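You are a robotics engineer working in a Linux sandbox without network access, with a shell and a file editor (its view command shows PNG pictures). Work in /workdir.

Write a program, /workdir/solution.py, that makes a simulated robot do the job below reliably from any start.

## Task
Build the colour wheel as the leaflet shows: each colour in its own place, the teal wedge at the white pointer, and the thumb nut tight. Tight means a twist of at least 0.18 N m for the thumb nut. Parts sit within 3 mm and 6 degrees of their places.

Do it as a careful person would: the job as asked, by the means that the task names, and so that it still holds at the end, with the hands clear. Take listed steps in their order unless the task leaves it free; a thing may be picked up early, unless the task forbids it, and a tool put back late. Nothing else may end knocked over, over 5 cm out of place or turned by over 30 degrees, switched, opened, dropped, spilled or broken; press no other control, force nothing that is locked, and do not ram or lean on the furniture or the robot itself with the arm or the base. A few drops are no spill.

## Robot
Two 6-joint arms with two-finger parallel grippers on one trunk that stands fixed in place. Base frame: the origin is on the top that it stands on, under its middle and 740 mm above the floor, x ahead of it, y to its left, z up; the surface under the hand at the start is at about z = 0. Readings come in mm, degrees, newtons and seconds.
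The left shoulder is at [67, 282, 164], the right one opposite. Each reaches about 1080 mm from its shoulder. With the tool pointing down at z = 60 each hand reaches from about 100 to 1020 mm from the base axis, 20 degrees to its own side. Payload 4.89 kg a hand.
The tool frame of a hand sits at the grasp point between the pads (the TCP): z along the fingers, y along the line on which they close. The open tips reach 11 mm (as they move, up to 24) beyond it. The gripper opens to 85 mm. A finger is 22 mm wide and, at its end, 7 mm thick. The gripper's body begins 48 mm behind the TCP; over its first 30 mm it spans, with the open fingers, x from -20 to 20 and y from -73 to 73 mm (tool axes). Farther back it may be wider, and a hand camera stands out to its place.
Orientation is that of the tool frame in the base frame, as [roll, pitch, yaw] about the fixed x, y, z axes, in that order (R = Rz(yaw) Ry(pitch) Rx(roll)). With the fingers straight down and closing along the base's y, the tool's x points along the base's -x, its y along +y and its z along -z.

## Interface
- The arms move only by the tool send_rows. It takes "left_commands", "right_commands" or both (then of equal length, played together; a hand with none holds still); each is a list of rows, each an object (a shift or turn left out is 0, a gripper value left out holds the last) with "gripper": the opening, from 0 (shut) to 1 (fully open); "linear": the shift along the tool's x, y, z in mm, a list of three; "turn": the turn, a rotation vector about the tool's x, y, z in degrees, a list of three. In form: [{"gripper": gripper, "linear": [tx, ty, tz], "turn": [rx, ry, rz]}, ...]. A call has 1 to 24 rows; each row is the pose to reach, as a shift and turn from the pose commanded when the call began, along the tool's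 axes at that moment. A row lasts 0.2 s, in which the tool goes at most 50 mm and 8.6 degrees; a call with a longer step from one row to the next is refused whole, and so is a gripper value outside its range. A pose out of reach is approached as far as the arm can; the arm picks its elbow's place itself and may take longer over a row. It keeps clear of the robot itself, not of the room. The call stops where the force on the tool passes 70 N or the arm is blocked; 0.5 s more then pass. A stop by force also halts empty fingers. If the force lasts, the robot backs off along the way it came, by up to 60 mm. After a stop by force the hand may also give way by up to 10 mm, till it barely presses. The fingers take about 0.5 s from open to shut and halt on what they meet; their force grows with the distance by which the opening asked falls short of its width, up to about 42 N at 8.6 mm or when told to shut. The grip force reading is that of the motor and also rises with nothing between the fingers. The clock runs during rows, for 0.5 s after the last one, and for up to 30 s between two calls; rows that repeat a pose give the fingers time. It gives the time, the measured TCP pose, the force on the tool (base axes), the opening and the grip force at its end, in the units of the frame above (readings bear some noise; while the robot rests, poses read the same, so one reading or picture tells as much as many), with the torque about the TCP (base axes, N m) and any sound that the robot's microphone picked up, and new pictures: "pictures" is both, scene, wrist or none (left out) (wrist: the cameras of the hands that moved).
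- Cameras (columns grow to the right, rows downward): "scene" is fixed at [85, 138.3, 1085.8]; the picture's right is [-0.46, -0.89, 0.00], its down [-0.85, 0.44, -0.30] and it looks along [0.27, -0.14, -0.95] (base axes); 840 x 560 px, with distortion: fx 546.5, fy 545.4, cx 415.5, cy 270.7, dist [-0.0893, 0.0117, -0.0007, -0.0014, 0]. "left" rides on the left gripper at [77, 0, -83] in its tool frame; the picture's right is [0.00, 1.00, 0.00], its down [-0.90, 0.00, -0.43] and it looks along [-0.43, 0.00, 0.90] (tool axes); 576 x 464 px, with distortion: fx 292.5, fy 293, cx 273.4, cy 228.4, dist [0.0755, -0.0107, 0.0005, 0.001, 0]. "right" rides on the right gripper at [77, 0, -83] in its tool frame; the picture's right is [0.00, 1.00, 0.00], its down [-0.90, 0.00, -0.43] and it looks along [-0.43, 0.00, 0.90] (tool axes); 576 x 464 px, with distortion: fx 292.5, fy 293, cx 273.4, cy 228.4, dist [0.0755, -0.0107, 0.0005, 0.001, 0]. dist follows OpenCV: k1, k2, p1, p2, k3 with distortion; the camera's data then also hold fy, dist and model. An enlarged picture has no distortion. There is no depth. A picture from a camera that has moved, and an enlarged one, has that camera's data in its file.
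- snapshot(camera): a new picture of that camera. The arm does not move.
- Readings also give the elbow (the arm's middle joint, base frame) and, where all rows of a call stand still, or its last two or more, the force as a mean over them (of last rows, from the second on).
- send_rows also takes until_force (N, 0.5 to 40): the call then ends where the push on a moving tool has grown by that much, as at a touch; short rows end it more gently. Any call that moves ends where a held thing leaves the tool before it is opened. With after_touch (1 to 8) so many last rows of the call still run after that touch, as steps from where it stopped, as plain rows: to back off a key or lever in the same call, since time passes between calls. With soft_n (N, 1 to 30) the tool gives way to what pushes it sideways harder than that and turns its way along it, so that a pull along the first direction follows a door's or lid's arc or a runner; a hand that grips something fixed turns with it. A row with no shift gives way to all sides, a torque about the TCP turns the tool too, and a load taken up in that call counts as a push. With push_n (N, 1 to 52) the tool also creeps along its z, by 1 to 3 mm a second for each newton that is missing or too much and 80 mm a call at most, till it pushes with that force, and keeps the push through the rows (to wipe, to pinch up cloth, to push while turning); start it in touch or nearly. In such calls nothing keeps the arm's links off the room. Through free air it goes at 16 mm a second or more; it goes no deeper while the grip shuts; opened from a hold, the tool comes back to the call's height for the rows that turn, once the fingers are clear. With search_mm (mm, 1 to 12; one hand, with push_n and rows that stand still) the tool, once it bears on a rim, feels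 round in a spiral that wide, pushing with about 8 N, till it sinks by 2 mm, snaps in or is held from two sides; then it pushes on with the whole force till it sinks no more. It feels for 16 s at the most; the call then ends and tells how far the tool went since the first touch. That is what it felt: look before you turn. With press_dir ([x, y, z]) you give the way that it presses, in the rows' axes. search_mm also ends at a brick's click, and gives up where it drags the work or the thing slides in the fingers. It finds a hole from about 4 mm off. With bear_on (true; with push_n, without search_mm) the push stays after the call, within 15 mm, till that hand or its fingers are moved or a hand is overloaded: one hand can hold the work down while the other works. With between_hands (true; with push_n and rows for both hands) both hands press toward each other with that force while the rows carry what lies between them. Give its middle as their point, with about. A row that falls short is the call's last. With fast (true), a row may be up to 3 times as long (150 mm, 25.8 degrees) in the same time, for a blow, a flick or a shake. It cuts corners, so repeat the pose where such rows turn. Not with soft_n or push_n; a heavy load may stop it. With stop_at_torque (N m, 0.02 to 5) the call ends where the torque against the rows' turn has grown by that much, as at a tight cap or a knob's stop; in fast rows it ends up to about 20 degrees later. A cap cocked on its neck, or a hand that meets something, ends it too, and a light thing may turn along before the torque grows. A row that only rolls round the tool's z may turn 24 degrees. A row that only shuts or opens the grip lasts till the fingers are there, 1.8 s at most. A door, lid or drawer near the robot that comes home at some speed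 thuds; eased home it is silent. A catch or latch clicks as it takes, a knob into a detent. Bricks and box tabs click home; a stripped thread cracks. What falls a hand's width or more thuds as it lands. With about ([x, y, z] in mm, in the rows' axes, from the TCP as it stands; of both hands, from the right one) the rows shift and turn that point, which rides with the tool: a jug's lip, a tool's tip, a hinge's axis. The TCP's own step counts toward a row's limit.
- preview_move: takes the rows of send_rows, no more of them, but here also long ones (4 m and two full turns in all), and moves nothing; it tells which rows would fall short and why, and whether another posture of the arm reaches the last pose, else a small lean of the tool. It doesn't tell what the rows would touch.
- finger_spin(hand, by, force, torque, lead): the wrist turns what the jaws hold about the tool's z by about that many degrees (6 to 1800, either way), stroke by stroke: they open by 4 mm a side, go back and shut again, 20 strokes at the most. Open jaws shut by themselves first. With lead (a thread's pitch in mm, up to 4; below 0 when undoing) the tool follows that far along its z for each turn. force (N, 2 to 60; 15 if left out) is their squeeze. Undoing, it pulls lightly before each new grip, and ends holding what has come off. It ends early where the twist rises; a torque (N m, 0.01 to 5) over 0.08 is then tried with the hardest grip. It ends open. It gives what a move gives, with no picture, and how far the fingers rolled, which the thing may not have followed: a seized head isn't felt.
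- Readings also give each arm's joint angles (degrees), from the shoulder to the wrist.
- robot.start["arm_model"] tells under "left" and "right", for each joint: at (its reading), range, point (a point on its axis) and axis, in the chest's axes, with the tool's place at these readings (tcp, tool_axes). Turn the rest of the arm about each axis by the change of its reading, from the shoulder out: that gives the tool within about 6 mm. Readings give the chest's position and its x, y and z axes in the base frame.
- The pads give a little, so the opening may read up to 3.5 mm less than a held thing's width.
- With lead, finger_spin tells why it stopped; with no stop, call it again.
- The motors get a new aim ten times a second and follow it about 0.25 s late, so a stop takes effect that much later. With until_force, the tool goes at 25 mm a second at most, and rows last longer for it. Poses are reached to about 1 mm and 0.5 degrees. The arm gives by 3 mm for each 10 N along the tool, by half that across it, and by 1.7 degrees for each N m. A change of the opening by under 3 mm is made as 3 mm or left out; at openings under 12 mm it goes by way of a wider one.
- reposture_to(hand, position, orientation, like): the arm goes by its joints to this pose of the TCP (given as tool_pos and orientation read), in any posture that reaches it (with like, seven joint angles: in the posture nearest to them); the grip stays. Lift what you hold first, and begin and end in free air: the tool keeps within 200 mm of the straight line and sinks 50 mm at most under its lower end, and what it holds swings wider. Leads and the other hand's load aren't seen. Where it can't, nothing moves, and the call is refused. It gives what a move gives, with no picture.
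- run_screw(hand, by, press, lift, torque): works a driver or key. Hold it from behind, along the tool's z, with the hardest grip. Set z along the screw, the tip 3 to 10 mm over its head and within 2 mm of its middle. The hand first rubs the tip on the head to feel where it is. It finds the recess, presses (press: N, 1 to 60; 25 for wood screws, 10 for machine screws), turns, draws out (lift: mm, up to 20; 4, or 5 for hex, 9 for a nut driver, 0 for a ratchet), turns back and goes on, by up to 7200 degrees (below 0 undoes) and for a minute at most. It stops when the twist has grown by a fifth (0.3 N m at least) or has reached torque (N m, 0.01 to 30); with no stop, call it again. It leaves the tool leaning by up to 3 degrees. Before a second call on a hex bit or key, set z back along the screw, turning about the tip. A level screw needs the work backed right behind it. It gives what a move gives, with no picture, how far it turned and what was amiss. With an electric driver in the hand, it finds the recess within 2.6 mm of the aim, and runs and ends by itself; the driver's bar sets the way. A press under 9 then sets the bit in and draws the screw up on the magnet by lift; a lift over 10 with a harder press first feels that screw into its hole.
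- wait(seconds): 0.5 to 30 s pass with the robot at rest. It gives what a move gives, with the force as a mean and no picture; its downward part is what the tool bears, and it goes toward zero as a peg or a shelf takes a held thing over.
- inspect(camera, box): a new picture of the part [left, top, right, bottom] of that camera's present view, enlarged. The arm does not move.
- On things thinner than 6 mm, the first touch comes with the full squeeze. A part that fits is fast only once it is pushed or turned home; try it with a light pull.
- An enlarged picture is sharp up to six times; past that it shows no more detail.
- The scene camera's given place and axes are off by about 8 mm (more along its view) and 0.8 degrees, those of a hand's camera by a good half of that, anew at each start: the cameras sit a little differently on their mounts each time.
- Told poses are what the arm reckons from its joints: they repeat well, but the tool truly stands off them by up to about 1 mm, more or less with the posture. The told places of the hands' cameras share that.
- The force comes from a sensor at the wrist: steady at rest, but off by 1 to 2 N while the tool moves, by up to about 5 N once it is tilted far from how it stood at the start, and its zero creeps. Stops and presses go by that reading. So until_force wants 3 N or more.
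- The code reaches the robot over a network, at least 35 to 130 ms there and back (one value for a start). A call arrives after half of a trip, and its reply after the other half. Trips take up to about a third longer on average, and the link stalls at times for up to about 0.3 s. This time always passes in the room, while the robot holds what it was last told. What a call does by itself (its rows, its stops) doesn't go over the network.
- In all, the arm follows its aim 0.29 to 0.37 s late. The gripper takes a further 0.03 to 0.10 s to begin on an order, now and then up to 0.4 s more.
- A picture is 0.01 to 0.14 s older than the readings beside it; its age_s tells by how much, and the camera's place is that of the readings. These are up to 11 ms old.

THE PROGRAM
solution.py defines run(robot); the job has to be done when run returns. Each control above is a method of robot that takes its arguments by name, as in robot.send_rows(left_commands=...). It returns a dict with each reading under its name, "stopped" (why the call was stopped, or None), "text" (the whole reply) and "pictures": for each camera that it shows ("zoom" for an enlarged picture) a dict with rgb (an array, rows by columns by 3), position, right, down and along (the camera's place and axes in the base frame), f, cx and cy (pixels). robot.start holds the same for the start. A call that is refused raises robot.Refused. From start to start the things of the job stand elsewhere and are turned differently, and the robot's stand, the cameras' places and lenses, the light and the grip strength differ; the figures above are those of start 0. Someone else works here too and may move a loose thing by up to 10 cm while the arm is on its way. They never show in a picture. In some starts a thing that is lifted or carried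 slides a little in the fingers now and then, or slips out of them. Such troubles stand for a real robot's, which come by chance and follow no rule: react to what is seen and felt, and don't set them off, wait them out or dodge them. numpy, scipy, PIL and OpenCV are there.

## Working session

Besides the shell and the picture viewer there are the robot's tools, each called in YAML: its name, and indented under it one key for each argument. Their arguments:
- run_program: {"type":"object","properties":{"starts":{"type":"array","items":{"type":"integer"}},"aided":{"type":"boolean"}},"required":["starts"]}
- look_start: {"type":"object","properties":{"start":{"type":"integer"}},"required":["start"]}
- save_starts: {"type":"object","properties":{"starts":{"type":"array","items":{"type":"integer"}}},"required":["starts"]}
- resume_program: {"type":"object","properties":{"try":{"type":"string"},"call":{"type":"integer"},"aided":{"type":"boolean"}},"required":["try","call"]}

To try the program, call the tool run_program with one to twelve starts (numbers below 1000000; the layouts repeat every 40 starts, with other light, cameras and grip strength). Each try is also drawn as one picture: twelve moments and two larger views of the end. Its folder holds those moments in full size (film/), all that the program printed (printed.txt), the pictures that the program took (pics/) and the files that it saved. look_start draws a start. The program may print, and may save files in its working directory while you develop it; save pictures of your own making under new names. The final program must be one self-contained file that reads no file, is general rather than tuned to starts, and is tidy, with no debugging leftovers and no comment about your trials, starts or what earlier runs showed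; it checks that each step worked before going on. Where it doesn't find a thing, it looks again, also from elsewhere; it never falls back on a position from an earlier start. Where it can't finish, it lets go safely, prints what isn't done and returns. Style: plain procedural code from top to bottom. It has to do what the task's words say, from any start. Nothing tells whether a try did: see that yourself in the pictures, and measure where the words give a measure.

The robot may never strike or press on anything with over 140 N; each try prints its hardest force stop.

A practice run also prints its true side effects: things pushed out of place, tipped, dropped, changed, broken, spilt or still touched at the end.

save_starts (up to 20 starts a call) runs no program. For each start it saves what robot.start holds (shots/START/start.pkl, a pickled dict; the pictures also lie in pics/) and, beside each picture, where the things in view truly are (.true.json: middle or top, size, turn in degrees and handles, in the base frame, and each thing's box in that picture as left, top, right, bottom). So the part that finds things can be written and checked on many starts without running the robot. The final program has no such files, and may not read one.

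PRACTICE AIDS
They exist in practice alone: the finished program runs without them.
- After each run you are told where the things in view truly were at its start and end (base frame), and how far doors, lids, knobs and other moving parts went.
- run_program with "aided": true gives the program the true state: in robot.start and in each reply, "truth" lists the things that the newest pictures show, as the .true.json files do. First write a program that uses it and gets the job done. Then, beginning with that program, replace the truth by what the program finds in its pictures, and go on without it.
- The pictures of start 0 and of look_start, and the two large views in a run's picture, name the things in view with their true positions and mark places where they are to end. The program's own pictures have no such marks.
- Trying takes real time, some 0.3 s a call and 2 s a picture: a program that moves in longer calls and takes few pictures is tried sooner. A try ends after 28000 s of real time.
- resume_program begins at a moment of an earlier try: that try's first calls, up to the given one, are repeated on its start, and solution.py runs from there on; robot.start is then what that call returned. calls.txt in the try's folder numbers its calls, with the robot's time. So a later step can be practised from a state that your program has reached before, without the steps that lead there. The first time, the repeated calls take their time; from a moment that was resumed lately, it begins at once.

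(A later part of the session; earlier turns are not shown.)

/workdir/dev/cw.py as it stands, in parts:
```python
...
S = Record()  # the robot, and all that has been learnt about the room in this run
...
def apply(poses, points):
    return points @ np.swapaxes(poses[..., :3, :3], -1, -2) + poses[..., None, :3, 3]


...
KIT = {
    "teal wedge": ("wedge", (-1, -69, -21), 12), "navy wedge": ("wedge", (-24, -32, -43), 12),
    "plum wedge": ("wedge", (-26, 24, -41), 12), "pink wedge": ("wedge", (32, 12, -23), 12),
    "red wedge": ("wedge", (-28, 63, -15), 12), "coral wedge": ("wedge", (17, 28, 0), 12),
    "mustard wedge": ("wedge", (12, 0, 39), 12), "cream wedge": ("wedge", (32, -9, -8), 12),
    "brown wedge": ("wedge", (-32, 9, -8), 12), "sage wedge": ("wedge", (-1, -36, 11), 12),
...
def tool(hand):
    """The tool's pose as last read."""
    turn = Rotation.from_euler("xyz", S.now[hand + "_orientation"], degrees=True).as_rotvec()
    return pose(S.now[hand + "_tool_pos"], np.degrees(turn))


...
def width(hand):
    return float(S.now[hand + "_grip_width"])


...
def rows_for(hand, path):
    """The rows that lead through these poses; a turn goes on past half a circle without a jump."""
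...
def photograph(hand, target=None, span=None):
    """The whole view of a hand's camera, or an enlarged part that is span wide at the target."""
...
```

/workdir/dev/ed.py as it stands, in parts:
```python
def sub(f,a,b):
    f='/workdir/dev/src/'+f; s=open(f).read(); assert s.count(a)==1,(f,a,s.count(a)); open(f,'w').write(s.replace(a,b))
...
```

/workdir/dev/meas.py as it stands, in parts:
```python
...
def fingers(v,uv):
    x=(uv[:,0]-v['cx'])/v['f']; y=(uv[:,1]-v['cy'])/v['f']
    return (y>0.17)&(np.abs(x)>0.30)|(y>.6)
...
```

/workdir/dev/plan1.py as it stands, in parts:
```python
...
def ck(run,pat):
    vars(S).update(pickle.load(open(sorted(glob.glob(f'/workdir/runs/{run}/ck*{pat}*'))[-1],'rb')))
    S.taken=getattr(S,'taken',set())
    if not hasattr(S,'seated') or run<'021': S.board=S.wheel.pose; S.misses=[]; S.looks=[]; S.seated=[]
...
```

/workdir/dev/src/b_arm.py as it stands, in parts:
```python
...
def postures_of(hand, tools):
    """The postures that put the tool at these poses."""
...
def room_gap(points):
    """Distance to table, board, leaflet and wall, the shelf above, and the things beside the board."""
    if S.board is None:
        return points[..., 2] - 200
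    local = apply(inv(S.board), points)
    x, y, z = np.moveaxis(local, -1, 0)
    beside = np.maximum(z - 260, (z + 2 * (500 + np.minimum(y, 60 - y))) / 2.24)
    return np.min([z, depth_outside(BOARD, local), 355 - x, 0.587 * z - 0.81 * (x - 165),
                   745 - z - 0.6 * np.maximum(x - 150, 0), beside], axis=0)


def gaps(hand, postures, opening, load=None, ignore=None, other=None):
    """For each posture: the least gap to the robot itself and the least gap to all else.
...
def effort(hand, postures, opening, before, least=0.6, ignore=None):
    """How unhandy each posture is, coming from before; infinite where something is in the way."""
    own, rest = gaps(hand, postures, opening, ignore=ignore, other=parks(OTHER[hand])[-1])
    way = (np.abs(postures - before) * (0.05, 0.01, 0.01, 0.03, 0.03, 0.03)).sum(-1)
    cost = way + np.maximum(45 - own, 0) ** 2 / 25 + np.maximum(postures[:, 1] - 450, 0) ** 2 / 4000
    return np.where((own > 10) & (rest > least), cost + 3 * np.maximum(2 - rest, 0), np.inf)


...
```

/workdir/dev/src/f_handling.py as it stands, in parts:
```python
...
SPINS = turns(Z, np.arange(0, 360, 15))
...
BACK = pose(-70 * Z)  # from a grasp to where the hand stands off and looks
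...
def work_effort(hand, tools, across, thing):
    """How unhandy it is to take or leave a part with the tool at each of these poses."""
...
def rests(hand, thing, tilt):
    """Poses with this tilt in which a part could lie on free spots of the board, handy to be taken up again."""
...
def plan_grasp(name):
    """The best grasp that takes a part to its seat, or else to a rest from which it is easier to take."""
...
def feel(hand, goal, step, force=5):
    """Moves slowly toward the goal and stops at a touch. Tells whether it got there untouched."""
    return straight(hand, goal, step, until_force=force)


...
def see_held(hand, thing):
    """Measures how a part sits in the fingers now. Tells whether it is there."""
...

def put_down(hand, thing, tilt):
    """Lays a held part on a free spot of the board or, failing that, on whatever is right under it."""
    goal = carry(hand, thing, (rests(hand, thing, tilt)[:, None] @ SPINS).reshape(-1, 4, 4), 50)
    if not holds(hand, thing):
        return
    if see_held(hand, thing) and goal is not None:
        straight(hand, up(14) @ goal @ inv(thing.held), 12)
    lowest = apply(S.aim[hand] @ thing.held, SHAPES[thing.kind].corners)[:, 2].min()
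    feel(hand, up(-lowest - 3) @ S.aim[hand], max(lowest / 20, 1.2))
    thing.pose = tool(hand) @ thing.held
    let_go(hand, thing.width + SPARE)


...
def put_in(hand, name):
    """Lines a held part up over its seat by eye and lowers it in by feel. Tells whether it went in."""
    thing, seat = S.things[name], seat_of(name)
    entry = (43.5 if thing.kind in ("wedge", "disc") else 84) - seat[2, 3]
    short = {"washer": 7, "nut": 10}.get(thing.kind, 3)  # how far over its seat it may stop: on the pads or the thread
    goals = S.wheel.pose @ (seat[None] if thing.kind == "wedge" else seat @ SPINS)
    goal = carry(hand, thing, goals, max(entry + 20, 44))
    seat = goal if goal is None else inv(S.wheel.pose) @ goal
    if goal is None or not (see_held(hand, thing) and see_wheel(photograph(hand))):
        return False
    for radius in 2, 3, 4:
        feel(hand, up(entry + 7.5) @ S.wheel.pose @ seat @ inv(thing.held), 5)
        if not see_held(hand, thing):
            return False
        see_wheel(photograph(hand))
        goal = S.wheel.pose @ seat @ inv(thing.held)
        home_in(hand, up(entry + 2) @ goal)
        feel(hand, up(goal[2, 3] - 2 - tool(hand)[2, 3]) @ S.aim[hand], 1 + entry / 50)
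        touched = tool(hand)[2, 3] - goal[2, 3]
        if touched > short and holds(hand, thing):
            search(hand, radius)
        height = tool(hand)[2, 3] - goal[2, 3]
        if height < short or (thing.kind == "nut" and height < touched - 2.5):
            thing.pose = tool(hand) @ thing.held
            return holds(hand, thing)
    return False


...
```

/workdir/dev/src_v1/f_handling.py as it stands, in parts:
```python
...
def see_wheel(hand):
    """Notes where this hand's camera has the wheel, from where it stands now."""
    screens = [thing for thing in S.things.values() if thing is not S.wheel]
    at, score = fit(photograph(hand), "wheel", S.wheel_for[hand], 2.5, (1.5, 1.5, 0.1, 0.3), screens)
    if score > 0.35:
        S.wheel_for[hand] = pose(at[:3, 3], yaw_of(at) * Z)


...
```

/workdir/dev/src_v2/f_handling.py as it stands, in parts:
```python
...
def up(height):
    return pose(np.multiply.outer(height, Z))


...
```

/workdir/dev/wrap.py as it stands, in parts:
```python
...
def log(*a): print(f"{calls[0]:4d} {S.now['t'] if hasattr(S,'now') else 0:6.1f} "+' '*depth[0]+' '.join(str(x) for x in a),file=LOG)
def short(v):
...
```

```bash
cd /workdir/dev; export OMP_NUM_THREADS=1 OPENBLAS_NUM_THREADS=1; cp -r src src_v3; python3 - <<'EOF'
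from ed import *
sub('b_arm.py','0.587 * z - 0.81 * (x - 165)','0.522 * z - 0.853 * (x - 165)')
sub('b_arm.py','''    cost = way + np.maximum(45 - own, 0) ** 2 / 25 + np.maximum(postures[:, 1] - 450, 0) ** 2 / 4000
    return np.where((own > 10) & (rest > least), cost + 3 * np.maximum(2 - rest, 0), np.inf)''',
'''    cramped = np.maximum(45 - own, 0) ** 2 / 25 + 100 * np.maximum(10 - own, 0) + 3 * np.maximum(2 - rest, 0)
    return np.where((own > 0) & (rest > least), way + cramped + np.maximum(postures[:, 1] - 450, 0) ** 2 / 4000, np.inf)''')
sub('f_handling.py','''    for radius in 2, 3, 4:
        feel(hand, up(entry + 7.5) @ S.wheel.pose @ seat @ inv(thing.held), 5)
        if not see_held(hand, thing):
            return False
        see_wheel(photograph(hand))
''','''    for radius in 2, 3, 4:
        if not has_room(hand, thing, S.wheel.pose @ seat):
            return False
        feel(hand, up(entry + 7.5) @ S.wheel.pose @ seat @ inv(thing.held), 5)
        if not (see_held(hand, thing) and has_room(hand, thing, S.wheel.pose @ seat)):
            return False
        see_wheel(photograph(hand))
''')
sub('f_handling.py','''def put_down(hand, thing, tilt):''','''def has_room(hand, thing, goal):
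    """Whether the hand can set a part at the goal and draw back, as the part now sits in the fingers."""
    tools = up(5) @ goal @ inv(thing.held) @ np.array([np.eye(4), BACK])
    own, rest = gaps(hand, postures_of(hand, tools), thing.width, ignore=thing)
    return own.min() > 0 and rest.min() > -3


def put_down(hand, thing, tilt):''')
sub('f_handling.py','''    if see_held(hand, thing) and goal is not None:''','''    if see_held(hand, thing) and goal is not None and has_room(hand, thing, goal):''')
EOF
python3 build.py; cat > t6.py <<'EOF'
from plan1 import *
def chain(t,name):
    for k in range(5):
        t0=time.time(); p=plan_grasp(name); print('  ',name,wrap.short(t)[:34],'->',wrap.short(p),round(time.time()-t0,1))
        if p is None or p.rest is None: break
        t.held=inv(p.tool); t.width=p.width; goals=(rests(p.hand,t,p.rest)[:,None]@SPINS).reshape(-1,4,4); cost=work_effort(p.hand,up(5)@goals@p.tool,p.width,t); t.pose=goals[cost.argmin()]
if __name__=='__main__':
  for run,pat,name in (('024_start131','0744','thumb nut'),('024_start133','install_thumb','thumb nut'),('024_start122','install_thumb','thumb nut'),('024_start135','install_thumb','thumb nut'),('024_start127','install_grey','grey disc'),('024_start140','install_white','white disc'),('024_start129','install_teal','teal wedge')):
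    ck(run,pat); print(run); chain(S.things[name],name)
EOF
python3 t6.py | cut -c1-200
```

```text
024_start131
   thumb nut nut[ 151.2 -368.6   13.5]t180 s0.7 -> plan(right cost 679 rest 90 w18 lean 130 U[  5. 106.  37.  47. 110. -18.]) 0.9
   thumb nut nut[ 383.7 -209.6   26.7]t90 s0.75 -> plan(right cost 179 rest 0 w30 lean 50 U[  8. 376.  39.  40.  85.   6.]) 0.5
   thumb nut nut[ 433.7 -209.7   25.4]t0 s0.75  -> plan(right cost 13 rest None w30 lean 0 U[ 11. 407.  50.  -0.  90.  11.]) 0.8
024_start133
   thumb nut nut[ 88.6 -47.4  13.4]t180 s0.69 c -> plan(left cost 314 rest 90 w18 lean 130 U[-52. 396.  37.  42.  60. -30.]) 1.1
   thumb nut nut[334.5 689.7  26.7]t90 s0.69 c[ -> plan(left cost 177 rest 0 w30 lean 38 U[ 74. 359.  36.  51.  78. -10.]) 0.6
   thumb nut nut[334.5 689.7  25.4]t0 s0.69 c[- -> plan(left cost 11 rest None w30 lean 0 U[ 65. 361.  50.  -0.  90. -25.]) 0.4
024_start122
   thumb nut nut[ 147.5 -341.1   13.4]t180 s0.8 -> plan(right cost 338 rest 90 w18 lean 130 U[ 16. 117.  37.  47. 109. -17.]) 0.9
   thumb nut nut[ 384.6 -209.    26.7]t90 s0.80 -> plan(right cost 179 rest 0 w30 lean 50 U[  8. 377.  39.  40.  85.   7.]) 0.7
   thumb nut nut[ 434.6 -209.1   25.4]t0 s0.80  -> plan(right cost 13 rest None w30 lean 0 U[ 11. 408.  50.  -0.  90.  11.]) 0.9
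024_start135
   thumb nut nut[ 242.3 -503.8   13.4]t180 s0.7 -> plan(left cost 407 rest 90 w18 lean 142 U[-64. 903.  39. -30.  66.  35.]) 0.5
   thumb nut nut[436.9 339.4  26.7]t90 s0.79 c[ -> plan(left cost 181 rest 0 w30 lean 38 U[ 50. 192.  36.  23.  42. 120.]) 0.7
   thumb nut nut[386.9 339.5  25.4]t0 s0.79 c[- -> plan(left cost 21 rest None w30 lean 0 U[ 10. 309.  50.  -0.  90.  -5.]) 0.6
024_start127
   grey disc disc[180.4 430.   18. ]t90 s0.78 c -> plan(right cost 382 rest 90 w36 lean 110 U[  66.  823.   34.   -3.   65. -121.]) 0.4
   grey disc disc[ 384.4 -209.3   30. ]t90 s0.7 -> plan(right cost 74 rest None w36 lean 50 U[ 18. 396.  41.  39.  97.  -9.]) 0.5
024_start140
   white disc disc[182.2 406.4  18. ]t90 s0.80 c -> plan(left cost 314 rest 90 w36 lean 130 U[ 23. 126.  29.  37. 105.  19.]) 0.7
   white disc disc[436.  239.7  30. ]t90 s0.80 c -> plan(left cost 59 rest None w36 lean 38 U[-34. 402.  39. -30. 135. 129.]) 1.0
024_start129
   teal wedge wedge[ 160.9 -337.9   15.5]t0 s0.7 -> plan(right cost 78 rest None w15 lean 38 U[ 16. 131.  42.  34. 109. -26.]) 1.0
```

```bash
cd /workdir/runs; for f in */log.txt; do awk -v f=$f '/left the tool/{print f, $0; n=1; next} n&&/= detect \[[a-z]/{print "      ->",$0; n=0}' $f; done | sed -E 's/! send_rows stopped in//; s/: the held thing left the tool; the commanded pose is now the measured one//; s/F \[.*\] P/P/; s/ +/ /g' | cut -c1-190 | tail -50
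```

```text
012_start0/log.txt 1248 1548.3 row 4 (right hand) | right joints allow a turn about the tool's z of: [30.0, -320.0] stopped in row 4 (right hand): the held thing left the tool; the commanded
 -> 1256 1559.3 = detect [wedge[ 338.4 -161.1 26.6]t0 s0.75 c[-42. 9. -8.]] 
012_start20/log.txt 247 346.7 row 5 (left hand) | left joints allow a turn about the tool's z of: [270.0, -70.0] stopped in row 5 (left hand): the held thing left the tool; the commanded pos
 -> 251 352.4 = detect [wedge[444.1 208.3 26.8]t0 s0.75 c[13. 27. -0.]] 
012_start7/log.txt 485 654.9 row 7 (left hand) | left joints allow a turn about the tool's z of: [110.0, -10.0] stopped in row 7 (left hand): the held thing left the tool; the commanded pose
 -> 491 667.4 = detect [wedge[181.2 330. 19.7]t17 s0.75 c[ 24. -10. -8.]] 
012_start9/log.txt 364 495.5 row 4 (right hand) | right joints allow a turn about the tool's z of: [160.0, -180.0] stopped in row 4 (right hand): the held thing left the tool; the commanded 
 -> 368 500.8 = detect [wedge[ 462.4 -181. 27.4]t0 s0.75 c[-34. 7. -10.]] 
014_start2/log.txt 67 122.3 row 13 (right hand) | P [421.4, 33.7, 122.8] w 0.0
 -> 71 129.2 = detect [wedge[397.6 5.7 61. ]t12 s0.77 c[ 15. -71. -22.]] 
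021_start2/log.txt 489 182.5 row 6 (left hand) | P [258.1, 229.8, 121.2] w 0.0
 -> 494 188.7 = detect [wedge[250.3 225.6 27.5]t0 s0.81 c[-20. -31. -42.]] 
024_start120/log.txt 625 857.1 row 4 (left hand) | P [418.5, 288.1, 113.9] w 0.0
 -> 634 867.9 = detect [disc[451. 361.8 23. ]t0 s0.73 c[-4. 5. 31.]] cpu1.3
024_start131/log.txt 364 456.8 row 12 (left hand) | P [319.3, 202.5, 123.0] w 0.0
 -> 369 463.2 = detect [wedge[311.2 234.9 27.5]t0 s0.65 c[ 46. -11. -9.]] 
024_start135/log.txt 227 301.2 row 6 (left hand) | P [359.1, 179.6, 120.5] w 0.0
 -> 232 307.2 = detect [wedge[363.1 179.3 27.5]t0 s0.73 c[ 25. 10. -20.]] 
024_start159/log.txt 365 474.4 row 21 (left hand) | P [273.9, 217.6, 121.5] w 0.0
 -> 370 483.4 = detect [wedge[240.8 226.4 27.5]t0 s0.60 c[ 43. -11. -8.]] 
024_start159/log.txt 496 643.4 row 6 (left hand) | P [244.6, 494.4, 97.8] w 0.0
 -> 501 648.9 = detect [disc[235.2 530.9 11. ]t0 s0.76 c[ 70. -13. -14.]] 
024_start159/log.txt 624 806.7 row 4 (left hand) | P [338.1, 361.3, 114.2] w 0.0
 -> 629 811.6 = detect [disc[326.9 421.3 20.7]t4 s0.88 c[-9. 5. 30.]] 
024_start159/log.txt 780 993.8 row 5 (right hand) | P [185.2, -384.7, 93.9] w 0.0
 -> 785 999.1 = detect [nut[ 174.3 -383.6 13.5]t0 s0.76 c[-37. 7. 25.]] 
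```

```bash
cd /workdir/dev; cat > drops.py <<'EOF'
"""practice only: lets parts fall on purpose while carried, to test the recovery"""
import wrap,cw,numpy as np
from cw import *
def arm(p=0.6,only=None,seed=None,late=0.5):
    send0=cw.send; done={}; 
    def send(h,path,opening=None,**k):
        name=wrap.cur[0]
        rng=S.__dict__.setdefault('rng',np.random.default_rng(int(abs(S.now['left_tool_pos'][0])*10) if seed is None else seed))
        if 'carry' in wrap.stack and 'put_in' in wrap.stack and 'make_way' not in wrap.stack and (only is None or any(o in name for o in only)):
            if name not in done:
                done[name]=rng.random()>(1 if KIT[name][0] in('washer','hub','nut') else p)
            far=norm((path[-1]-S.wheel.pose)[:2,3])
            if not done[name] and far<150:
                done[name]=True
                n=len(path); j=int(rng.integers(max(n-4,0),n)) if rng.random()<late else int(rng.integers(0,n))
                j=min(j,19); rows=rows_for(h,path[:j+2]); rows[j]['gripper']=float(min((width(h)+8)/85,1))
                S.now=S.robot.send_rows(**{h+'_commands':rows}); S.aim[h]=path[:j+2][-1]
                wrap.log('DROPPED',name,tool(h)[:3,3].round(),'local',apply(inv(S.wheel.pose),tool(h)[:3,3])[0].round())
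                send0(h,np.array([S.aim[h]]*3),0); return False
        return send0(h,path,opening,**k)
    cw.send=send
def main(robot,**k):
    def body(r): arm(**k); cw.run(r)
    wrap.main(robot,body)
EOF
cat > /workdir/solution.py <<'EOF'
import os,sys
os.environ.setdefault('OMP_NUM_THREADS','1'); os.environ.setdefault('OPENBLAS_NUM_THREADS','1')
sys.path.insert(0,'/workdir/dev')
import drops
def run(robot): drops.main(robot)
EOF
```

```text
(no output)
```

run_program:
  starts: [171,163,165,166]

```text
start 171: the program ran to its end; ended at 3225 s after 2555 calls; force stops 0; side effects: none; picture: runs/025_start171/film.png
truly, at the start (base frame, mm): teal wedge middle [173.0, -249.0, 22.0], turned -90.0 degrees; navy wedge middle [258.0, 229.0, 28.0], turned -65.0 degrees; plum wedge middle [358.0, -244.0, 28.0], turned -110.0 degrees; pink wedge middle [362.0, 230.0, 28.0], turned 90.0 degrees; red wedge middle [247.0, -144.0, 28.0], turned 169.0 degrees; coral wedge middle [458.0, 230.0, 28.0], turned -90.0 degrees; mustard wedge middle [358.0, -151.0, 28.0], turned -65.0 degrees; cream wedge middle [234.0, 339.0, 28.0], turned 144.0 degrees; brown wedge middle [462.0, -150.0, 28.0], turned 90.0 degrees; sage wedge middle [358.0, 325.0, 28.0], turned -80.0 degrees; white sample disc middle [355.0, 420.0, 23.0], turned -90.0 degrees; black sample disc middle [445.0, 420.0, 23.0], turned -90.0 degrees; gold sample disc middle [460.0, 325.0, 23.0], turned -90.0 degrees; hub plate middle [465.0, -260.0, 21.0], turned -90.0 degrees; steel washer middle [330.0, -345.0, 22.0], turned -90.0 degrees; thumb nut middle [153.0, -370.0, 14.0], turned 71.0 degrees
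truly, at the end (base frame, mm): teal wedge middle [310.0, -128.0, 26.0], turned 40.0 degrees; navy wedge middle [407.0, 3.0, 52.0], turned -126.0 degrees; plum wedge middle [376.0, -21.0, 52.0], turned -162.0 degrees; pink wedge middle [336.0, -20.0, 52.0], turned 162.0 degrees; red wedge middle [303.0, 2.0, 52.0], turned 126.0 degrees; coral wedge middle [292.0, 40.0, 52.0], turned 90.0 degrees; mustard wedge middle [304.0, 77.0, 52.0], turned 54.0 degrees; cream wedge middle [287.0, 227.0, 30.0], turned 99.0 degrees; brown wedge middle [374.0, 100.0, 52.0], turned -18.0 degrees; sage wedge middle [407.0, 78.0, 52.0], turned -54.0 degrees; white sample disc middle [355.0, 420.0, 23.0], turned -90.0 degrees; black sample disc middle [445.0, 420.0, 23.0], turned -90.0 degrees; gold sample disc middle [460.0, 325.0, 23.0], turned -90.0 degrees; hub plate middle [467.0, -260.0, 21.0], turned -90.0 degrees; steel washer middle [330.0, -345.0, 22.0], turned -90.0 degrees; thumb nut middle [153.0, -370.0, 14.0], turned 71.0 degrees
Not done: teal wedge, cream wedge, white disc, grey disc, black disc, gold disc, hub plate, washer, thumb nut

start 163: the program ran to its end; ended at 4735 s after 3853 calls; force stops 0; side effects: none; picture: runs/025_start163/film.png
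truly, at the start (base frame, mm): teal wedge middle [164.0, -267.0, 16.0], turned -177.0 degrees; navy wedge middle [258.0, 179.0, 28.0], turned -65.0 degrees; plum wedge middle [358.0, -294.0, 28.0], turned -110.0 degrees; pink wedge middle [362.0, 180.0, 28.0], turned 90.0 degrees; red wedge middle [257.0, -233.0, 28.0], turned 9.0 degrees; coral wedge middle [484.0, 171.0, 28.0], turned -163.0 degrees; mustard wedge middle [358.0, -201.0, 28.0], turned -65.0 degrees; cream wedge middle [243.0, 278.0, 28.0], turned 24.0 degrees; brown wedge middle [462.0, -200.0, 28.0], turned 90.0 degrees; sage wedge middle [358.0, 275.0, 28.0], turned -80.0 degrees; white sample disc middle [208.0, 375.0, 23.0], turned 85.0 degrees; grey sample disc middle [265.0, 370.0, 23.0], turned -90.0 degrees; black sample disc middle [445.0, 370.0, 23.0], turned -90.0 degrees; gold sample disc middle [460.0, 275.0, 23.0], turned -90.0 degrees; hub plate middle [465.0, -310.0, 21.0], turned -90.0 degrees; colour leaflet middle [631.0, -10.0, 133.0], turned -90.0 degrees
truly, at the end (base frame, mm): teal wedge middle [419.0, -10.0, 52.0], turned -89.0 degrees; navy wedge middle [375.0, -42.0, 53.0], turned 23.0 degrees; plum wedge middle [336.0, -309.0, 28.0], turned -120.0 degrees; pink wedge middle [336.0, -69.0, 52.0], turned 162.0 degrees; red wedge middle [305.0, -46.0, 52.0], turned 126.0 degrees; coral wedge middle [292.0, -10.0, 52.0], turned 90.0 degrees; mustard wedge middle [312.0, 60.0, 54.0], turned -50.0 degrees; cream wedge middle [288.0, 237.0, 28.0], turned 16.0 degrees; brown wedge middle [375.0, 51.0, 52.0], turned -17.0 degrees; sage wedge middle [407.0, 28.0, 52.0], turned -54.0 degrees; white sample disc middle [208.0, 375.0, 23.0], turned 85.0 degrees; grey sample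 disc middle [265.0, 370.0, 23.0], turned -90.0 degrees; black sample disc middle [445.0, 370.0, 23.0], turned -90.0 degrees; gold sample disc middle [460.0, 275.0, 23.0], turned -90.0 degrees; hub plate middle [465.0, -310.0, 21.0], turned -90.0 degrees; steel washer middle [330.0, -395.0, 22.0], turned -90.0 degrees
Not done: navy wedge, plum wedge, mustard wedge, cream wedge, white disc, grey disc, black disc, gold disc, hub plate, washer, thumb nut

start 165: the program ran to its end; ended at 9622 s after 3265 calls; force stops 0; side effects: none; picture: runs/025_start165/film.png
truly, at the start (base frame, mm): teal wedge middle [227.0, -313.0, 28.0], turned 126.0 degrees; navy wedge middle [194.0, 226.0, 24.0], turned -143.0 degrees; plum wedge middle [358.0, -244.0, 28.0], turned -110.0 degrees; pink wedge middle [362.0, 230.0, 28.0], turned 90.0 degrees; red wedge middle [240.0, -154.0, 28.0], turned 105.0 degrees; coral wedge middle [458.0, 230.0, 28.0], turned -90.0 degrees; mustard wedge middle [358.0, -151.0, 28.0], turned -65.0 degrees; cream wedge middle [246.0, 349.0, 28.0], turned 176.0 degrees; brown wedge middle [462.0, -150.0, 28.0], turned 90.0 degrees; sage wedge middle [358.0, 325.0, 28.0], turned -80.0 degrees; white sample disc middle [355.0, 420.0, 23.0], turned -90.0 degrees; grey sample disc middle [214.0, 483.0, 18.0], turned -18.0 degrees; black sample disc middle [445.0, 420.0, 23.0], turned -90.0 degrees; gold sample disc middle [460.0, 325.0, 23.0], turned -90.0 degrees; hub plate middle [465.0, -260.0, 21.0], turned -90.0 degrees; steel washer middle [330.0, -345.0, 22.0], turned -90.0 degrees
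truly, at the end (base frame, mm): teal wedge middle [420.0, 33.0, 52.0], turned -90.0 degrees; navy wedge middle [407.0, -4.0, 52.0], turned -126.0 degrees; plum wedge middle [375.0, -26.0, 52.0], turned -162.0 degrees; pink wedge middle [375.0, 90.0, 58.0], turned -166.0 degrees; red wedge middle [303.0, -4.0, 52.0], turned 126.0 degrees; coral wedge middle [292.0, 34.0, 52.0], turned 90.0 degrees; mustard wedge middle [304.0, 72.0, 52.0], turned 54.0 degrees; cream wedge middle [335.0, 94.0, 52.0], turned 18.0 degrees; brown wedge middle [372.0, 94.0, 89.0], turned -27.0 degrees; sage wedge middle [358.0, 323.0, 28.0], turned -80.0 degrees; white sample disc middle [355.0, 418.0, 23.0], turned -90.0 degrees; grey sample disc middle [214.0, 488.0, 16.0], turned -18.0 degrees; black sample disc middle [445.0, 418.0, 23.0], turned -90.0 degrees; gold sample disc middle [460.0, 323.0, 23.0], turned -90.0 degrees; hub plate middle [465.0, -262.0, 21.0], turned -90.0 degrees; steel washer middle [330.0, -347.0, 22.0], turned -90.0 degrees
Not done: teal wedge, navy wedge, plum wedge, pink wedge, red wedge, coral wedge, mustard wedge, cream wedge, brown wedge, sage wedge, white disc, grey disc, black disc, gold disc, hub plate, washer, thumb nut

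start 166: the program ran to its end; ended at 8310 s after 2404 calls; force stops 0; side effects: none; picture: runs/025_start166/film.png
truly, at the start (base frame, mm): teal wedge middle [185.0, -311.0, 28.0], turned -47.0 degrees; navy wedge middle [208.0, 179.0, 28.0], turned -65.0 degrees; plum wedge middle [308.0, -294.0, 28.0], turned -110.0 degrees; pink wedge middle [312.0, 180.0, 28.0], turned 90.0 degrees; red wedge middle [208.0, -200.0, 28.0], turned -80.0 degrees; coral wedge middle [408.0, 180.0, 28.0], turned -90.0 degrees; mustard wedge middle [308.0, -201.0, 28.0], turned -65.0 degrees; cream wedge middle [208.0, 276.0, 28.0], turned -110.0 degrees; brown wedge middle [412.0, -200.0, 28.0], turned 90.0 degrees; sage wedge middle [308.0, 275.0, 28.0], turned -80.0 degrees; white sample disc middle [305.0, 370.0, 23.0], turned -90.0 degrees; grey sample disc middle [236.0, 399.0, 23.0], turned -68.0 degrees; black sample disc middle [395.0, 370.0, 23.0], turned -90.0 degrees; gold sample disc middle [410.0, 275.0, 23.0], turned -90.0 degrees; hub plate middle [415.0, -310.0, 21.0], turned -90.0 degrees; steel washer middle [280.0, -395.0, 22.0], turned -90.0 degrees
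truly, at the end (base frame, mm): teal wedge middle [369.0, -10.0, 52.0], turned -90.0 degrees; navy wedge middle [232.0, 162.0, 30.0], turned -147.0 degrees; plum wedge middle [336.0, -295.0, 30.0], turned 112.0 degrees; pink wedge middle [286.0, -71.0, 52.0], turned 162.0 degrees; red wedge middle [254.0, -48.0, 52.0], turned 126.0 degrees; coral wedge middle [241.0, -10.0, 52.0], turned 90.0 degrees; mustard wedge middle [254.0, 27.0, 52.0], turned 54.0 degrees; cream wedge middle [286.0, 49.0, 52.0], turned 18.0 degrees; brown wedge middle [324.0, 49.0, 52.0], turned -18.0 degrees; sage wedge middle [356.0, 27.0, 52.0], turned -54.0 degrees; white sample disc middle [305.0, 370.0, 23.0], turned -90.0 degrees; grey sample disc middle [236.0, 399.0, 23.0], turned -68.0 degrees; black sample disc middle [395.0, 370.0, 23.0], turned -90.0 degrees; gold sample disc middle [410.0, 275.0, 23.0], turned -90.0 degrees; hub plate middle [415.0, -310.0, 21.0], turned -90.0 degrees; steel washer middle [280.0, -395.0, 22.0], turned -90.0 degrees
Not done: teal wedge, navy wedge, plum wedge, pink wedge, red wedge, coral wedge, mustard wedge, cream wedge, brown wedge, sage wedge, white disc, grey disc, black disc, gold disc, hub plate, washer, thumb nut
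```

```bash
cd /workdir/runs; for s in 171 163 165 166; do echo == $s; awk '/DROPPED/{print; n=1; next} n&&/= spot/{print "   ",$0; n++; if(n>2)n=0} n&&/= detect \[[a-z]/{print "      ->",$0}' 025_start$s/log.txt | sed -E 's/ +/ /g' | cut -c1-200 | head -44; done
```

```text
== 171
 90 113.7 DROPPED teal wedge [380. -20. 122.] local [ 24. -61. 122.]
 -> 95 117.5 = detect [wedge[377.2 -16.7 53.6]t0 s0.39 c[14. 6. -5.]] 
 95 117.5 = spot False cpu1.9
 -> 99 122.0 = detect [wedge[ 248. -143.4 27.5]t0 s0.77 c[-16. 62. -13.], wedge[ 463.3 -149.6 27.5]t0 s0.71 c[-28. 10. -7.], wedge[ 358.5 -150.9 27.5]t0 s0.69 c[ 15. -10. 39.]] cpu1.1
 -> 99 122.0 = detect [wedge[338.7 98.8 56.9]t0 s0.54 c[-31. 9. -1.], wedge[338.7 -17.7 56.3]t0 s0.52 c[-13. 3. -6.], wedge[376.9 -16.5 60.3]t0 s0.43 c[-22. 5. -5.], wedge[309.1 76.3 59.3]t0 s0.43 c[-
 99 122.0 = spot False cpu2.5
 777 931.9 DROPPED red wedge [302. 1. 121.] local [-54. -38. 121.]
 -> 798 949.7 = detect [wedge[336.8 -19.3 51.1]t0 s0.65 c[ 12. 10. -20.]] 
 798 949.7 = spot False cpu2.5
 -> 802 954.7 = detect [wedge[ 359.2 -150.9 27.5]t0 s0.73 c[16. -0. 41.], wedge[295. -76.5 27.5]t0 s0.36 c[-16. 69. -17.]] cpu1.2
 -> 802 954.7 = detect [wedge[411. 4.3 47.2]t0 s0.69 c[-27. -37. -48.], wedge[337.7 -19.5 49. ]t0 s0.67 c[ 30. 5. -24.], wedge[397.3 69.2 67.5]t0 s0.54 c[-39. 15. 2.], wedge[375.1 99.8 58.8]t0 s0.47 c
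 802 954.7 = spot False cpu3.2
 864 1032.3 DROPPED coral wedge [360. 92. 141.] local [ 4. 52. 141.]
 -> 869 1036.2 = detect [wedge[376.1 108.1 58.9]t0 s0.81 c[28. 21. -3.], wedge[416.8 43.7 55. ]t0 s0.38 c[-49. 9. -5.]] 
 869 1036.2 = spot True cpu1.8
 -> 911 1104.9 = detect [wedge[ 359.2 -150.9 27.5]t0 s0.67 c[ 9. -0. 45.]] 
 911 1104.9 = spot True cpu1.3
 964 1175.1 DROPPED cream wedge [333. 122. 122.] local [-23. 81. 122.]
 -> 969 1179.1 = detect [wedge[304.8 77.1 52.6]t0 s0.82 c[29. 2. 44.], wedge[370.6 100.4 56.4]t0 s0.42 c[-35. 17. 7.]] 
 969 1179.1 = spot False cpu2.2
 -> 973 1183.8 = detect [wedge[292.4 224.7 19.7]t18 s0.49 c[23. -8. -9.]] 
 -> 973 1183.8 = detect [wedge[304. 76.9 55.1]t0 s0.83 c[20. 3. 41.], wedge[336.8 -20.4 52.5]t0 s0.65 c[ 35. 11. -25.], wedge[304.7 0.7 49.7]t0 s0.69 c[-20. 71. -17.], wedge[292.6 38.5 51.2]t0 s0.53 c
 973 1183.8 = spot False cpu2.4
1219 1517.9 DROPPED sage wedge [411. 78. 120.] local [ 54. 39. 120.]
 -> 1241 1538.6 = detect [wedge[415.3 132.5 63.4]t10 s0.67 c[ 6. -39. 13.], wedge[374. 97.2 55.9]t0 s0.45 c[-16. 11. -8.]] cpu1.2
 1241 1538.6 = spot True cpu3.0
 -> 1282 1588.0 = detect [wedge[336.3 -19.5 50.7]t0 s0.66 c[ 42. 12. -25.], wedge[406.4 2. 53.9]t0 s0.69 c[-24. -38. -49.]] cpu1.1
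 1282 1588.0 = spot False cpu2.5
2295 2898.0 DROPPED plum wedge [376. -21. 140.] local [ 20. -62. 140.]
 -> 2316 2915.9 = detect [wedge[365.4 -62.6 62.2]t21 s0.83 c[-18. 21. -39.], wedge[407.7 4.2 50. ]t0 s0.52 c[-38. -35. -43.], wedge[336.1 -19.4 51. ]t0 s0.56 c[ 18. -3. -21.], wedge[307. 1.8 54.3]t0 s
 2316 2915.9 = spot True cpu2.3
 -> 2354 2960.4 = detect [wedge[336.3 -19.2 51.6]t0 s0.80 c[ 30. 9. -20.], wedge[375.9 -20.1 51. ]t0 s0.83 c[-18. 25. -39.], wedge[292.6 39.6 52.2]t0 s0.49 c[16. 23. 0.], wedge[303.1 3.2 50.5]t0 s0.46
 2354 2960.4 = spot False cpu2.7
== 163
 90 117.8 DROPPED teal wedge [418. -8. 122.] local [ 63. 1. 122.]
 -> 111 136.3 = detect [wedge[402.1 -43.8 60. ]t13 s0.69 c[ 6. -67. -22.]] 
 111 136.3 = spot True cpu1.6
 -> 149 181.4 = detect [wedge[259.2 179.1 27.5]t0 s0.70 c[-22. -35. -46.]] 
 149 181.4 = spot True cpu1.1
 165 203.5 DROPPED navy wedge [409. -49. 141.] local [ 54. -39. 141.]
 -> 188 226.9 = detect [wedge[417.3 -11.2 55.1]t0 s0.49 c[ 10. -75. -22.], wedge[381.9 -39.2 66.8]t27 s0.51 c[-45. -39. -47.]] 
 188 226.9 = spot True cpu1.5
 -> 202 244.6 = detect [wedge[416.2 -7.5 58. ]t0 s0.53 c[ 17. -76. -22.]] 
 202 244.6 = spot False cpu1.4
 797 958.3 DROPPED pink wedge [353. -19. 141.] local [ -2. -9. 141.]
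 -> 802 962.4 = detect [wedge[368.4 37.9 59.7]t12 s0.67 c[ 29. 8. -24.], wedge[416.1 -8.6 56.6]t0 s0.49 c[ -5. -76. -23.]] cpu1.2
 802 962.4 = spot True cpu2.0
 -> 842 1011.8 = detect [wedge[ 257.2 -232.9 27.5]t0 s0.78 c[-24. 60. -14.]] 
 842 1011.8 = spot True 
 854 1026.8 DROPPED red wedge [ 283. -184. 121.] local [ -72. -174. 121.]
 -> 859 1030.7 = detect [wedge[ 274.8 -208.5 27.5]t0 s0.84 c[-21. 65. -14.]] cpu1.0
 859 1030.7 = spot True cpu1.9
 -> 895 1076.9 = detect [wedge[485.2 171.5 27.5]t0 s0.71 c[13. 21. -1.]] 
 895 1076.9 = spot True cpu1.2
 910 1097.0 DROPPED coral wedge [431. 97. 137.] local [ 75. 107. 138.]
 915 1101.2 = spot False cpu1.8
 -> 919 1105.7 = detect [wedge[454.3 142. 41. ]t29 s0.74 c[13. 33. 1.]] 
 -> 919 1105.7 = detect [wedge[417.8 -6.6 60.5]t0 s0.61 c[ 9. -72. -23.], wedge[375.2 51.3 50.9]t0 s0.57 c[-41. 7. -7.], wedge[405.3 28. 66.8]t0 s0.41 c[-52. 6. -7.], wedge[339.4 52.7 67.3]t0 s0.38 c[
 919 1105.7 = spot True cpu2.4
 975 1181.4 DROPPED mustard wedge [300. 30. 142.] local [-56. 39. 142.]
 -> 996 1199.8 = detect [wedge[292.2 -10.4 51.3]t0 s0.76 c[21. 2. -6.], wedge[304.9 -47.2 50.8]t0 s0.46 c[-12. 58. -18.]] cpu1.0
 996 1199.8 = spot False cpu2.7
 -> 1000 1205.1 = detect [wedge[335.9 -67.8 54.6]t0 s0.74 c[ 20. 2. -21.], wedge[416.9 -6.9 59.7]t0 s0.58 c[ 3. -70. -20.], wedge[304.7 -48.2 47.2]t0 s0.58 c[-28. 67. -14.], wedge[383.9 -39.9 66.7]t32
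 1000 1205.1 = spot False cpu2.6
1590 1944.8 DROPPED sage wedge [404. 168. 120.] local [ 49. 178. 120.]
 -> 1595 1949.4 = detect [wedge[401.4 170.1 27.5]t0 s0.58 c[ 4. -38. 11.]] 
 1595 1949.4 = spot True cpu1.8
 -> 1634 1992.5 = detect [wedge[419.9 -9.6 52.8]t0 s0.52 c[ -2. -71. -19.], wedge[384.7 -39.8 67.5]t34 s0.55 c[-56. -35. -43.], wedge[337.2 -66.9 55.5]t0 s0.45 c[ 22. 11. -20.], wedge[306. -46.1 52.2]
 1634 1992.5 = spot True cpu1.8
== 165
 201 248.7 DROPPED pink wedge [334. -22. 141.] local [-20. -62. 141.]
 -> 222 267.2 = detect [wedge[374.7 -20.5 54. ]t0 s0.87 c[-11. 21. -43.], wedge[336.2 -26.8 56.1]t0 s0.39 c[-8. 4. -9.], wedge[309.7 -0.4 55.5]t0 s0.35 c[-18. 5. -8.]] 
 222 267.2 = spot False cpu1.7
 -> 226 271.4 = detect [wedge[ 239.7 -154.9 27.5]t0 s0.82 c[-27. 66. -16.], wedge[ 357.4 -151.4 27.5]t0 s0.71 c[ 6. -1. 40.]] 
 -> 226 271.4 = detect [wedge[405.7 3. 49.1]t0 s0.76 c[-31. -35. -45.], wedge[374.5 -21. 56.8]t0 s0.74 c[-22. 23. -42.], wedge[337.2 -21. 56.4]t0 s0.47 c[-32. 5. -8.], wedge[416.4 37.7 58.7]t0 s0.47 c
 226 271.4 = spot False cpu1.8
 468 587.5 DROPPED coral wedge [316. 59. 142.] local [-38. 18. 142.]
 -> 473 592.1 = detect [wedge[320.8 76.4 61. ]t9 s0.84 c[15. 8. -5.], wedge[307. 6.6 58.8]t0 s0.52 c[-22. 59. -15.]] cpu1.0
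 473 592.1 = spot True cpu1.7
 -> 512 644.8 = detect [wedge[ 357.2 -150.3 27.5]t0 s0.69 c[10. -3. 37.]] cpu1.1
 512 644.8 = spot True cpu1.5
 525 661.4 DROPPED mustard wedge [354. -70. 137.] local [ -1. -111. 137.]
 -> 530 665.2 = detect [wedge[373.8 -19.2 52.2]t0 s0.79 c[-26. 26. -45.], wedge[404.2 2.7 52.9]t0 s0.46 c[-37. 26. -46.]] 
 530 665.2 = spot False cpu2.0
 -> 534 669.9 = detect [wedge[ 368.6 -114. 31.6]t39 s0.79 c[ 9. -6. 28.], wedge[ 461.4 -149.5 27.5]t0 s0.67 c[-43. 12. -6.]] 
 -> 534 669.9 = detect [wedge[302.4 3.8 48.9]t0 s0.66 c[-35. 66. -15.], wedge[290.8 40. 52.9]t0 s0.73 c[ 6. 12. -4.], wedge[373.5 -19.4 51.6]t0 s0.54 c[-30. 26. -43.], wedge[405.2 2.8 51.2]t0 s0.55 c[
 534 669.9 = spot True cpu2.5
 708 907.0 DROPPED cream wedge [332. 106. 123.] local [-23. 65. 123.]
 -> 729 925.7 = detect [wedge[303.3 77.9 51.9]t0 s0.77 c[16. -2. 31.], wedge[336.5 135.1 58.6]t0 s0.64 c[ 37. -15. -15.]] 
 729 925.7 = spot True cpu2.4
 -> 766 970.6 = detect [wedge[ 462.6 -149.5 27.5]t0 s0.82 c[-31. 9. -9.]] 
 766 970.6 = spot True cpu1.2
== 166
 125 148.8 DROPPED navy wedge [296. 76. 141.] local [-10. 86. 140.]
 -> 130 152.7 = detect [wedge[257.9 35.8 59.9]t0 s0.35 c[-29. 3. -8.]] 
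 130 152.7 = spot False cpu1.5
 -> 134 156.8 = detect [wedge[312. 178.6 27.5]t0 s0.78 c[ 30. 7. -21.], wedge[406.8 178.1 27.5]t0 s0.75 c[14. 22. 1.]] 
 -> 134 156.8 = detect [wedge[365.6 -9.8 56.4]t0 s0.65 c[ 9. -72. -21.], wedge[322.5 -68.8 50.9]t0 s0.45 c[-33. 7. -3.], wedge[354. -47.2 60.7]t0 s0.44 c[-44. 9. -0.], wedge[322.9 50.1 59.9]t0 s0.41 c
 134 156.8 = spot False cpu2.1
 325 387.5 DROPPED plum wedge [ 341. -148. 121.] local [ 35. -137. 120.]
 330 391.2 = spot False cpu1.6
 -> 334 395.3 = detect [wedge[ 308.9 -202.1 27.5]t0 s0.69 c[19. -0. 41.], wedge[ 413.2 -201.1 27.5]t0 s0.67 c[-32. 12. -7.]] 
 -> 334 395.3 = detect [wedge[368.8 -12.2 54. ]t0 s0.56 c[ 15. -74. -22.], wedge[256.9 -53.1 63.7]t0 s0.42 c[-30. 12. -0.], wedge[355.5 -50.3 56.3]t0 s0.35 c[-38. 13. -0.]] 
 334 395.3 = spot False cpu2.5
 645 794.6 DROPPED mustard wedge [269. -1. 140.] local [-36. 10. 140.]
 -> 650 798.9 = detect [wedge[286.7 -34.4 65.7]t0 s0.65 c[16. -2. 35.], wedge[242.2 -10. 51.7]t0 s0.53 c[18. 13. -5.]] cpu1.2
 650 798.9 = spot True cpu1.9
 -> 663 814.4 = detect [wedge[286.4 -34.6 66. ]t0 s0.69 c[19. -4. 29.], wedge[242.1 -10.3 52.2]t0 s0.50 c[20. 11. -6.], wedge[257. 24. 57.9]t0 s0.41 c[-7. 8. 6.]] cpu1.2
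 663 814.4 = spot True cpu2.0
 717 886.9 DROPPED cream wedge [291. 61. 123.] local [-15. 71. 123.]
 -> 738 905.8 = detect [wedge[282.1 56.6 55.9]t7 s0.80 c[ 50. -17. -17.], wedge[253.4 26.1 51.6]t0 s0.56 c[30. -4. 25.], wedge[243.3 -8.5 56.2]t0 s0.37 c[25. 17. -4.]] cpu1.1
 738 905.8 = spot True cpu2.7
 -> 773 943.8 = detect [wedge[ 413.8 -200.7 27.5]t0 s0.68 c[-28. 10. -10.]] 
 773 943.8 = spot True cpu1.2
 788 964.0 DROPPED brown wedge [ 405. -129. 122.] local [ 102. -118. 122.]
 -> 793 968.3 = detect [wedge[ 414.4 -169.7 27.5]t0 s0.54 c[-1. 9. -6.]] 
 793 968.3 = spot True cpu2.0
 -> 833 1028.0 = detect [wedge[307.2 273.3 27.5]t0 s0.76 c[ -1. -38. 11.]] 
 833 1028.0 = spot True cpu1.1
 848 1048.9 DROPPED sage wedge [358. 28. 122.] local [ 52. 38. 123.]
 -> 869 1067.4 = detect [wedge[362.9 45.2 62.4]t11 s0.82 c[ -3. -38. 12.], wedge[367.8 -11.2 51.3]t0 s0.75 c[ 6. -72. -23.], wedge[323.8 48.6 52. ]t0 s0.50 c[-27. 7. -7.]] 
 869 1067.4 = spot True cpu2.5
 903 1109.6 = spot False cpu18.0
```

```bash
cd /workdir/dev; python3 - <<'EOF'
import cv2,numpy as np
ims=[cv2.imread(f'/workdir/runs/025_start{s}/film/'+sorted(__import__('os').listdir(f'/workdir/runs/025_start{s}/film'))[-1]) for s in (171,163,165,166)]
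print([i.shape for i in ims])
ims=[cv2.resize(i[60:400,150:650],None,fx=1.6,fy=1.6,interpolation=cv2.INTER_CUBIC) for i in ims]
cv2.imwrite('a.png',np.vstack([np.hstack(ims[:2]),np.hstack(ims[2:])]))
EOF
```

```text
[(400, 640, 3), (400, 640, 3), (400, 640, 3), (400, 640, 3)]
```

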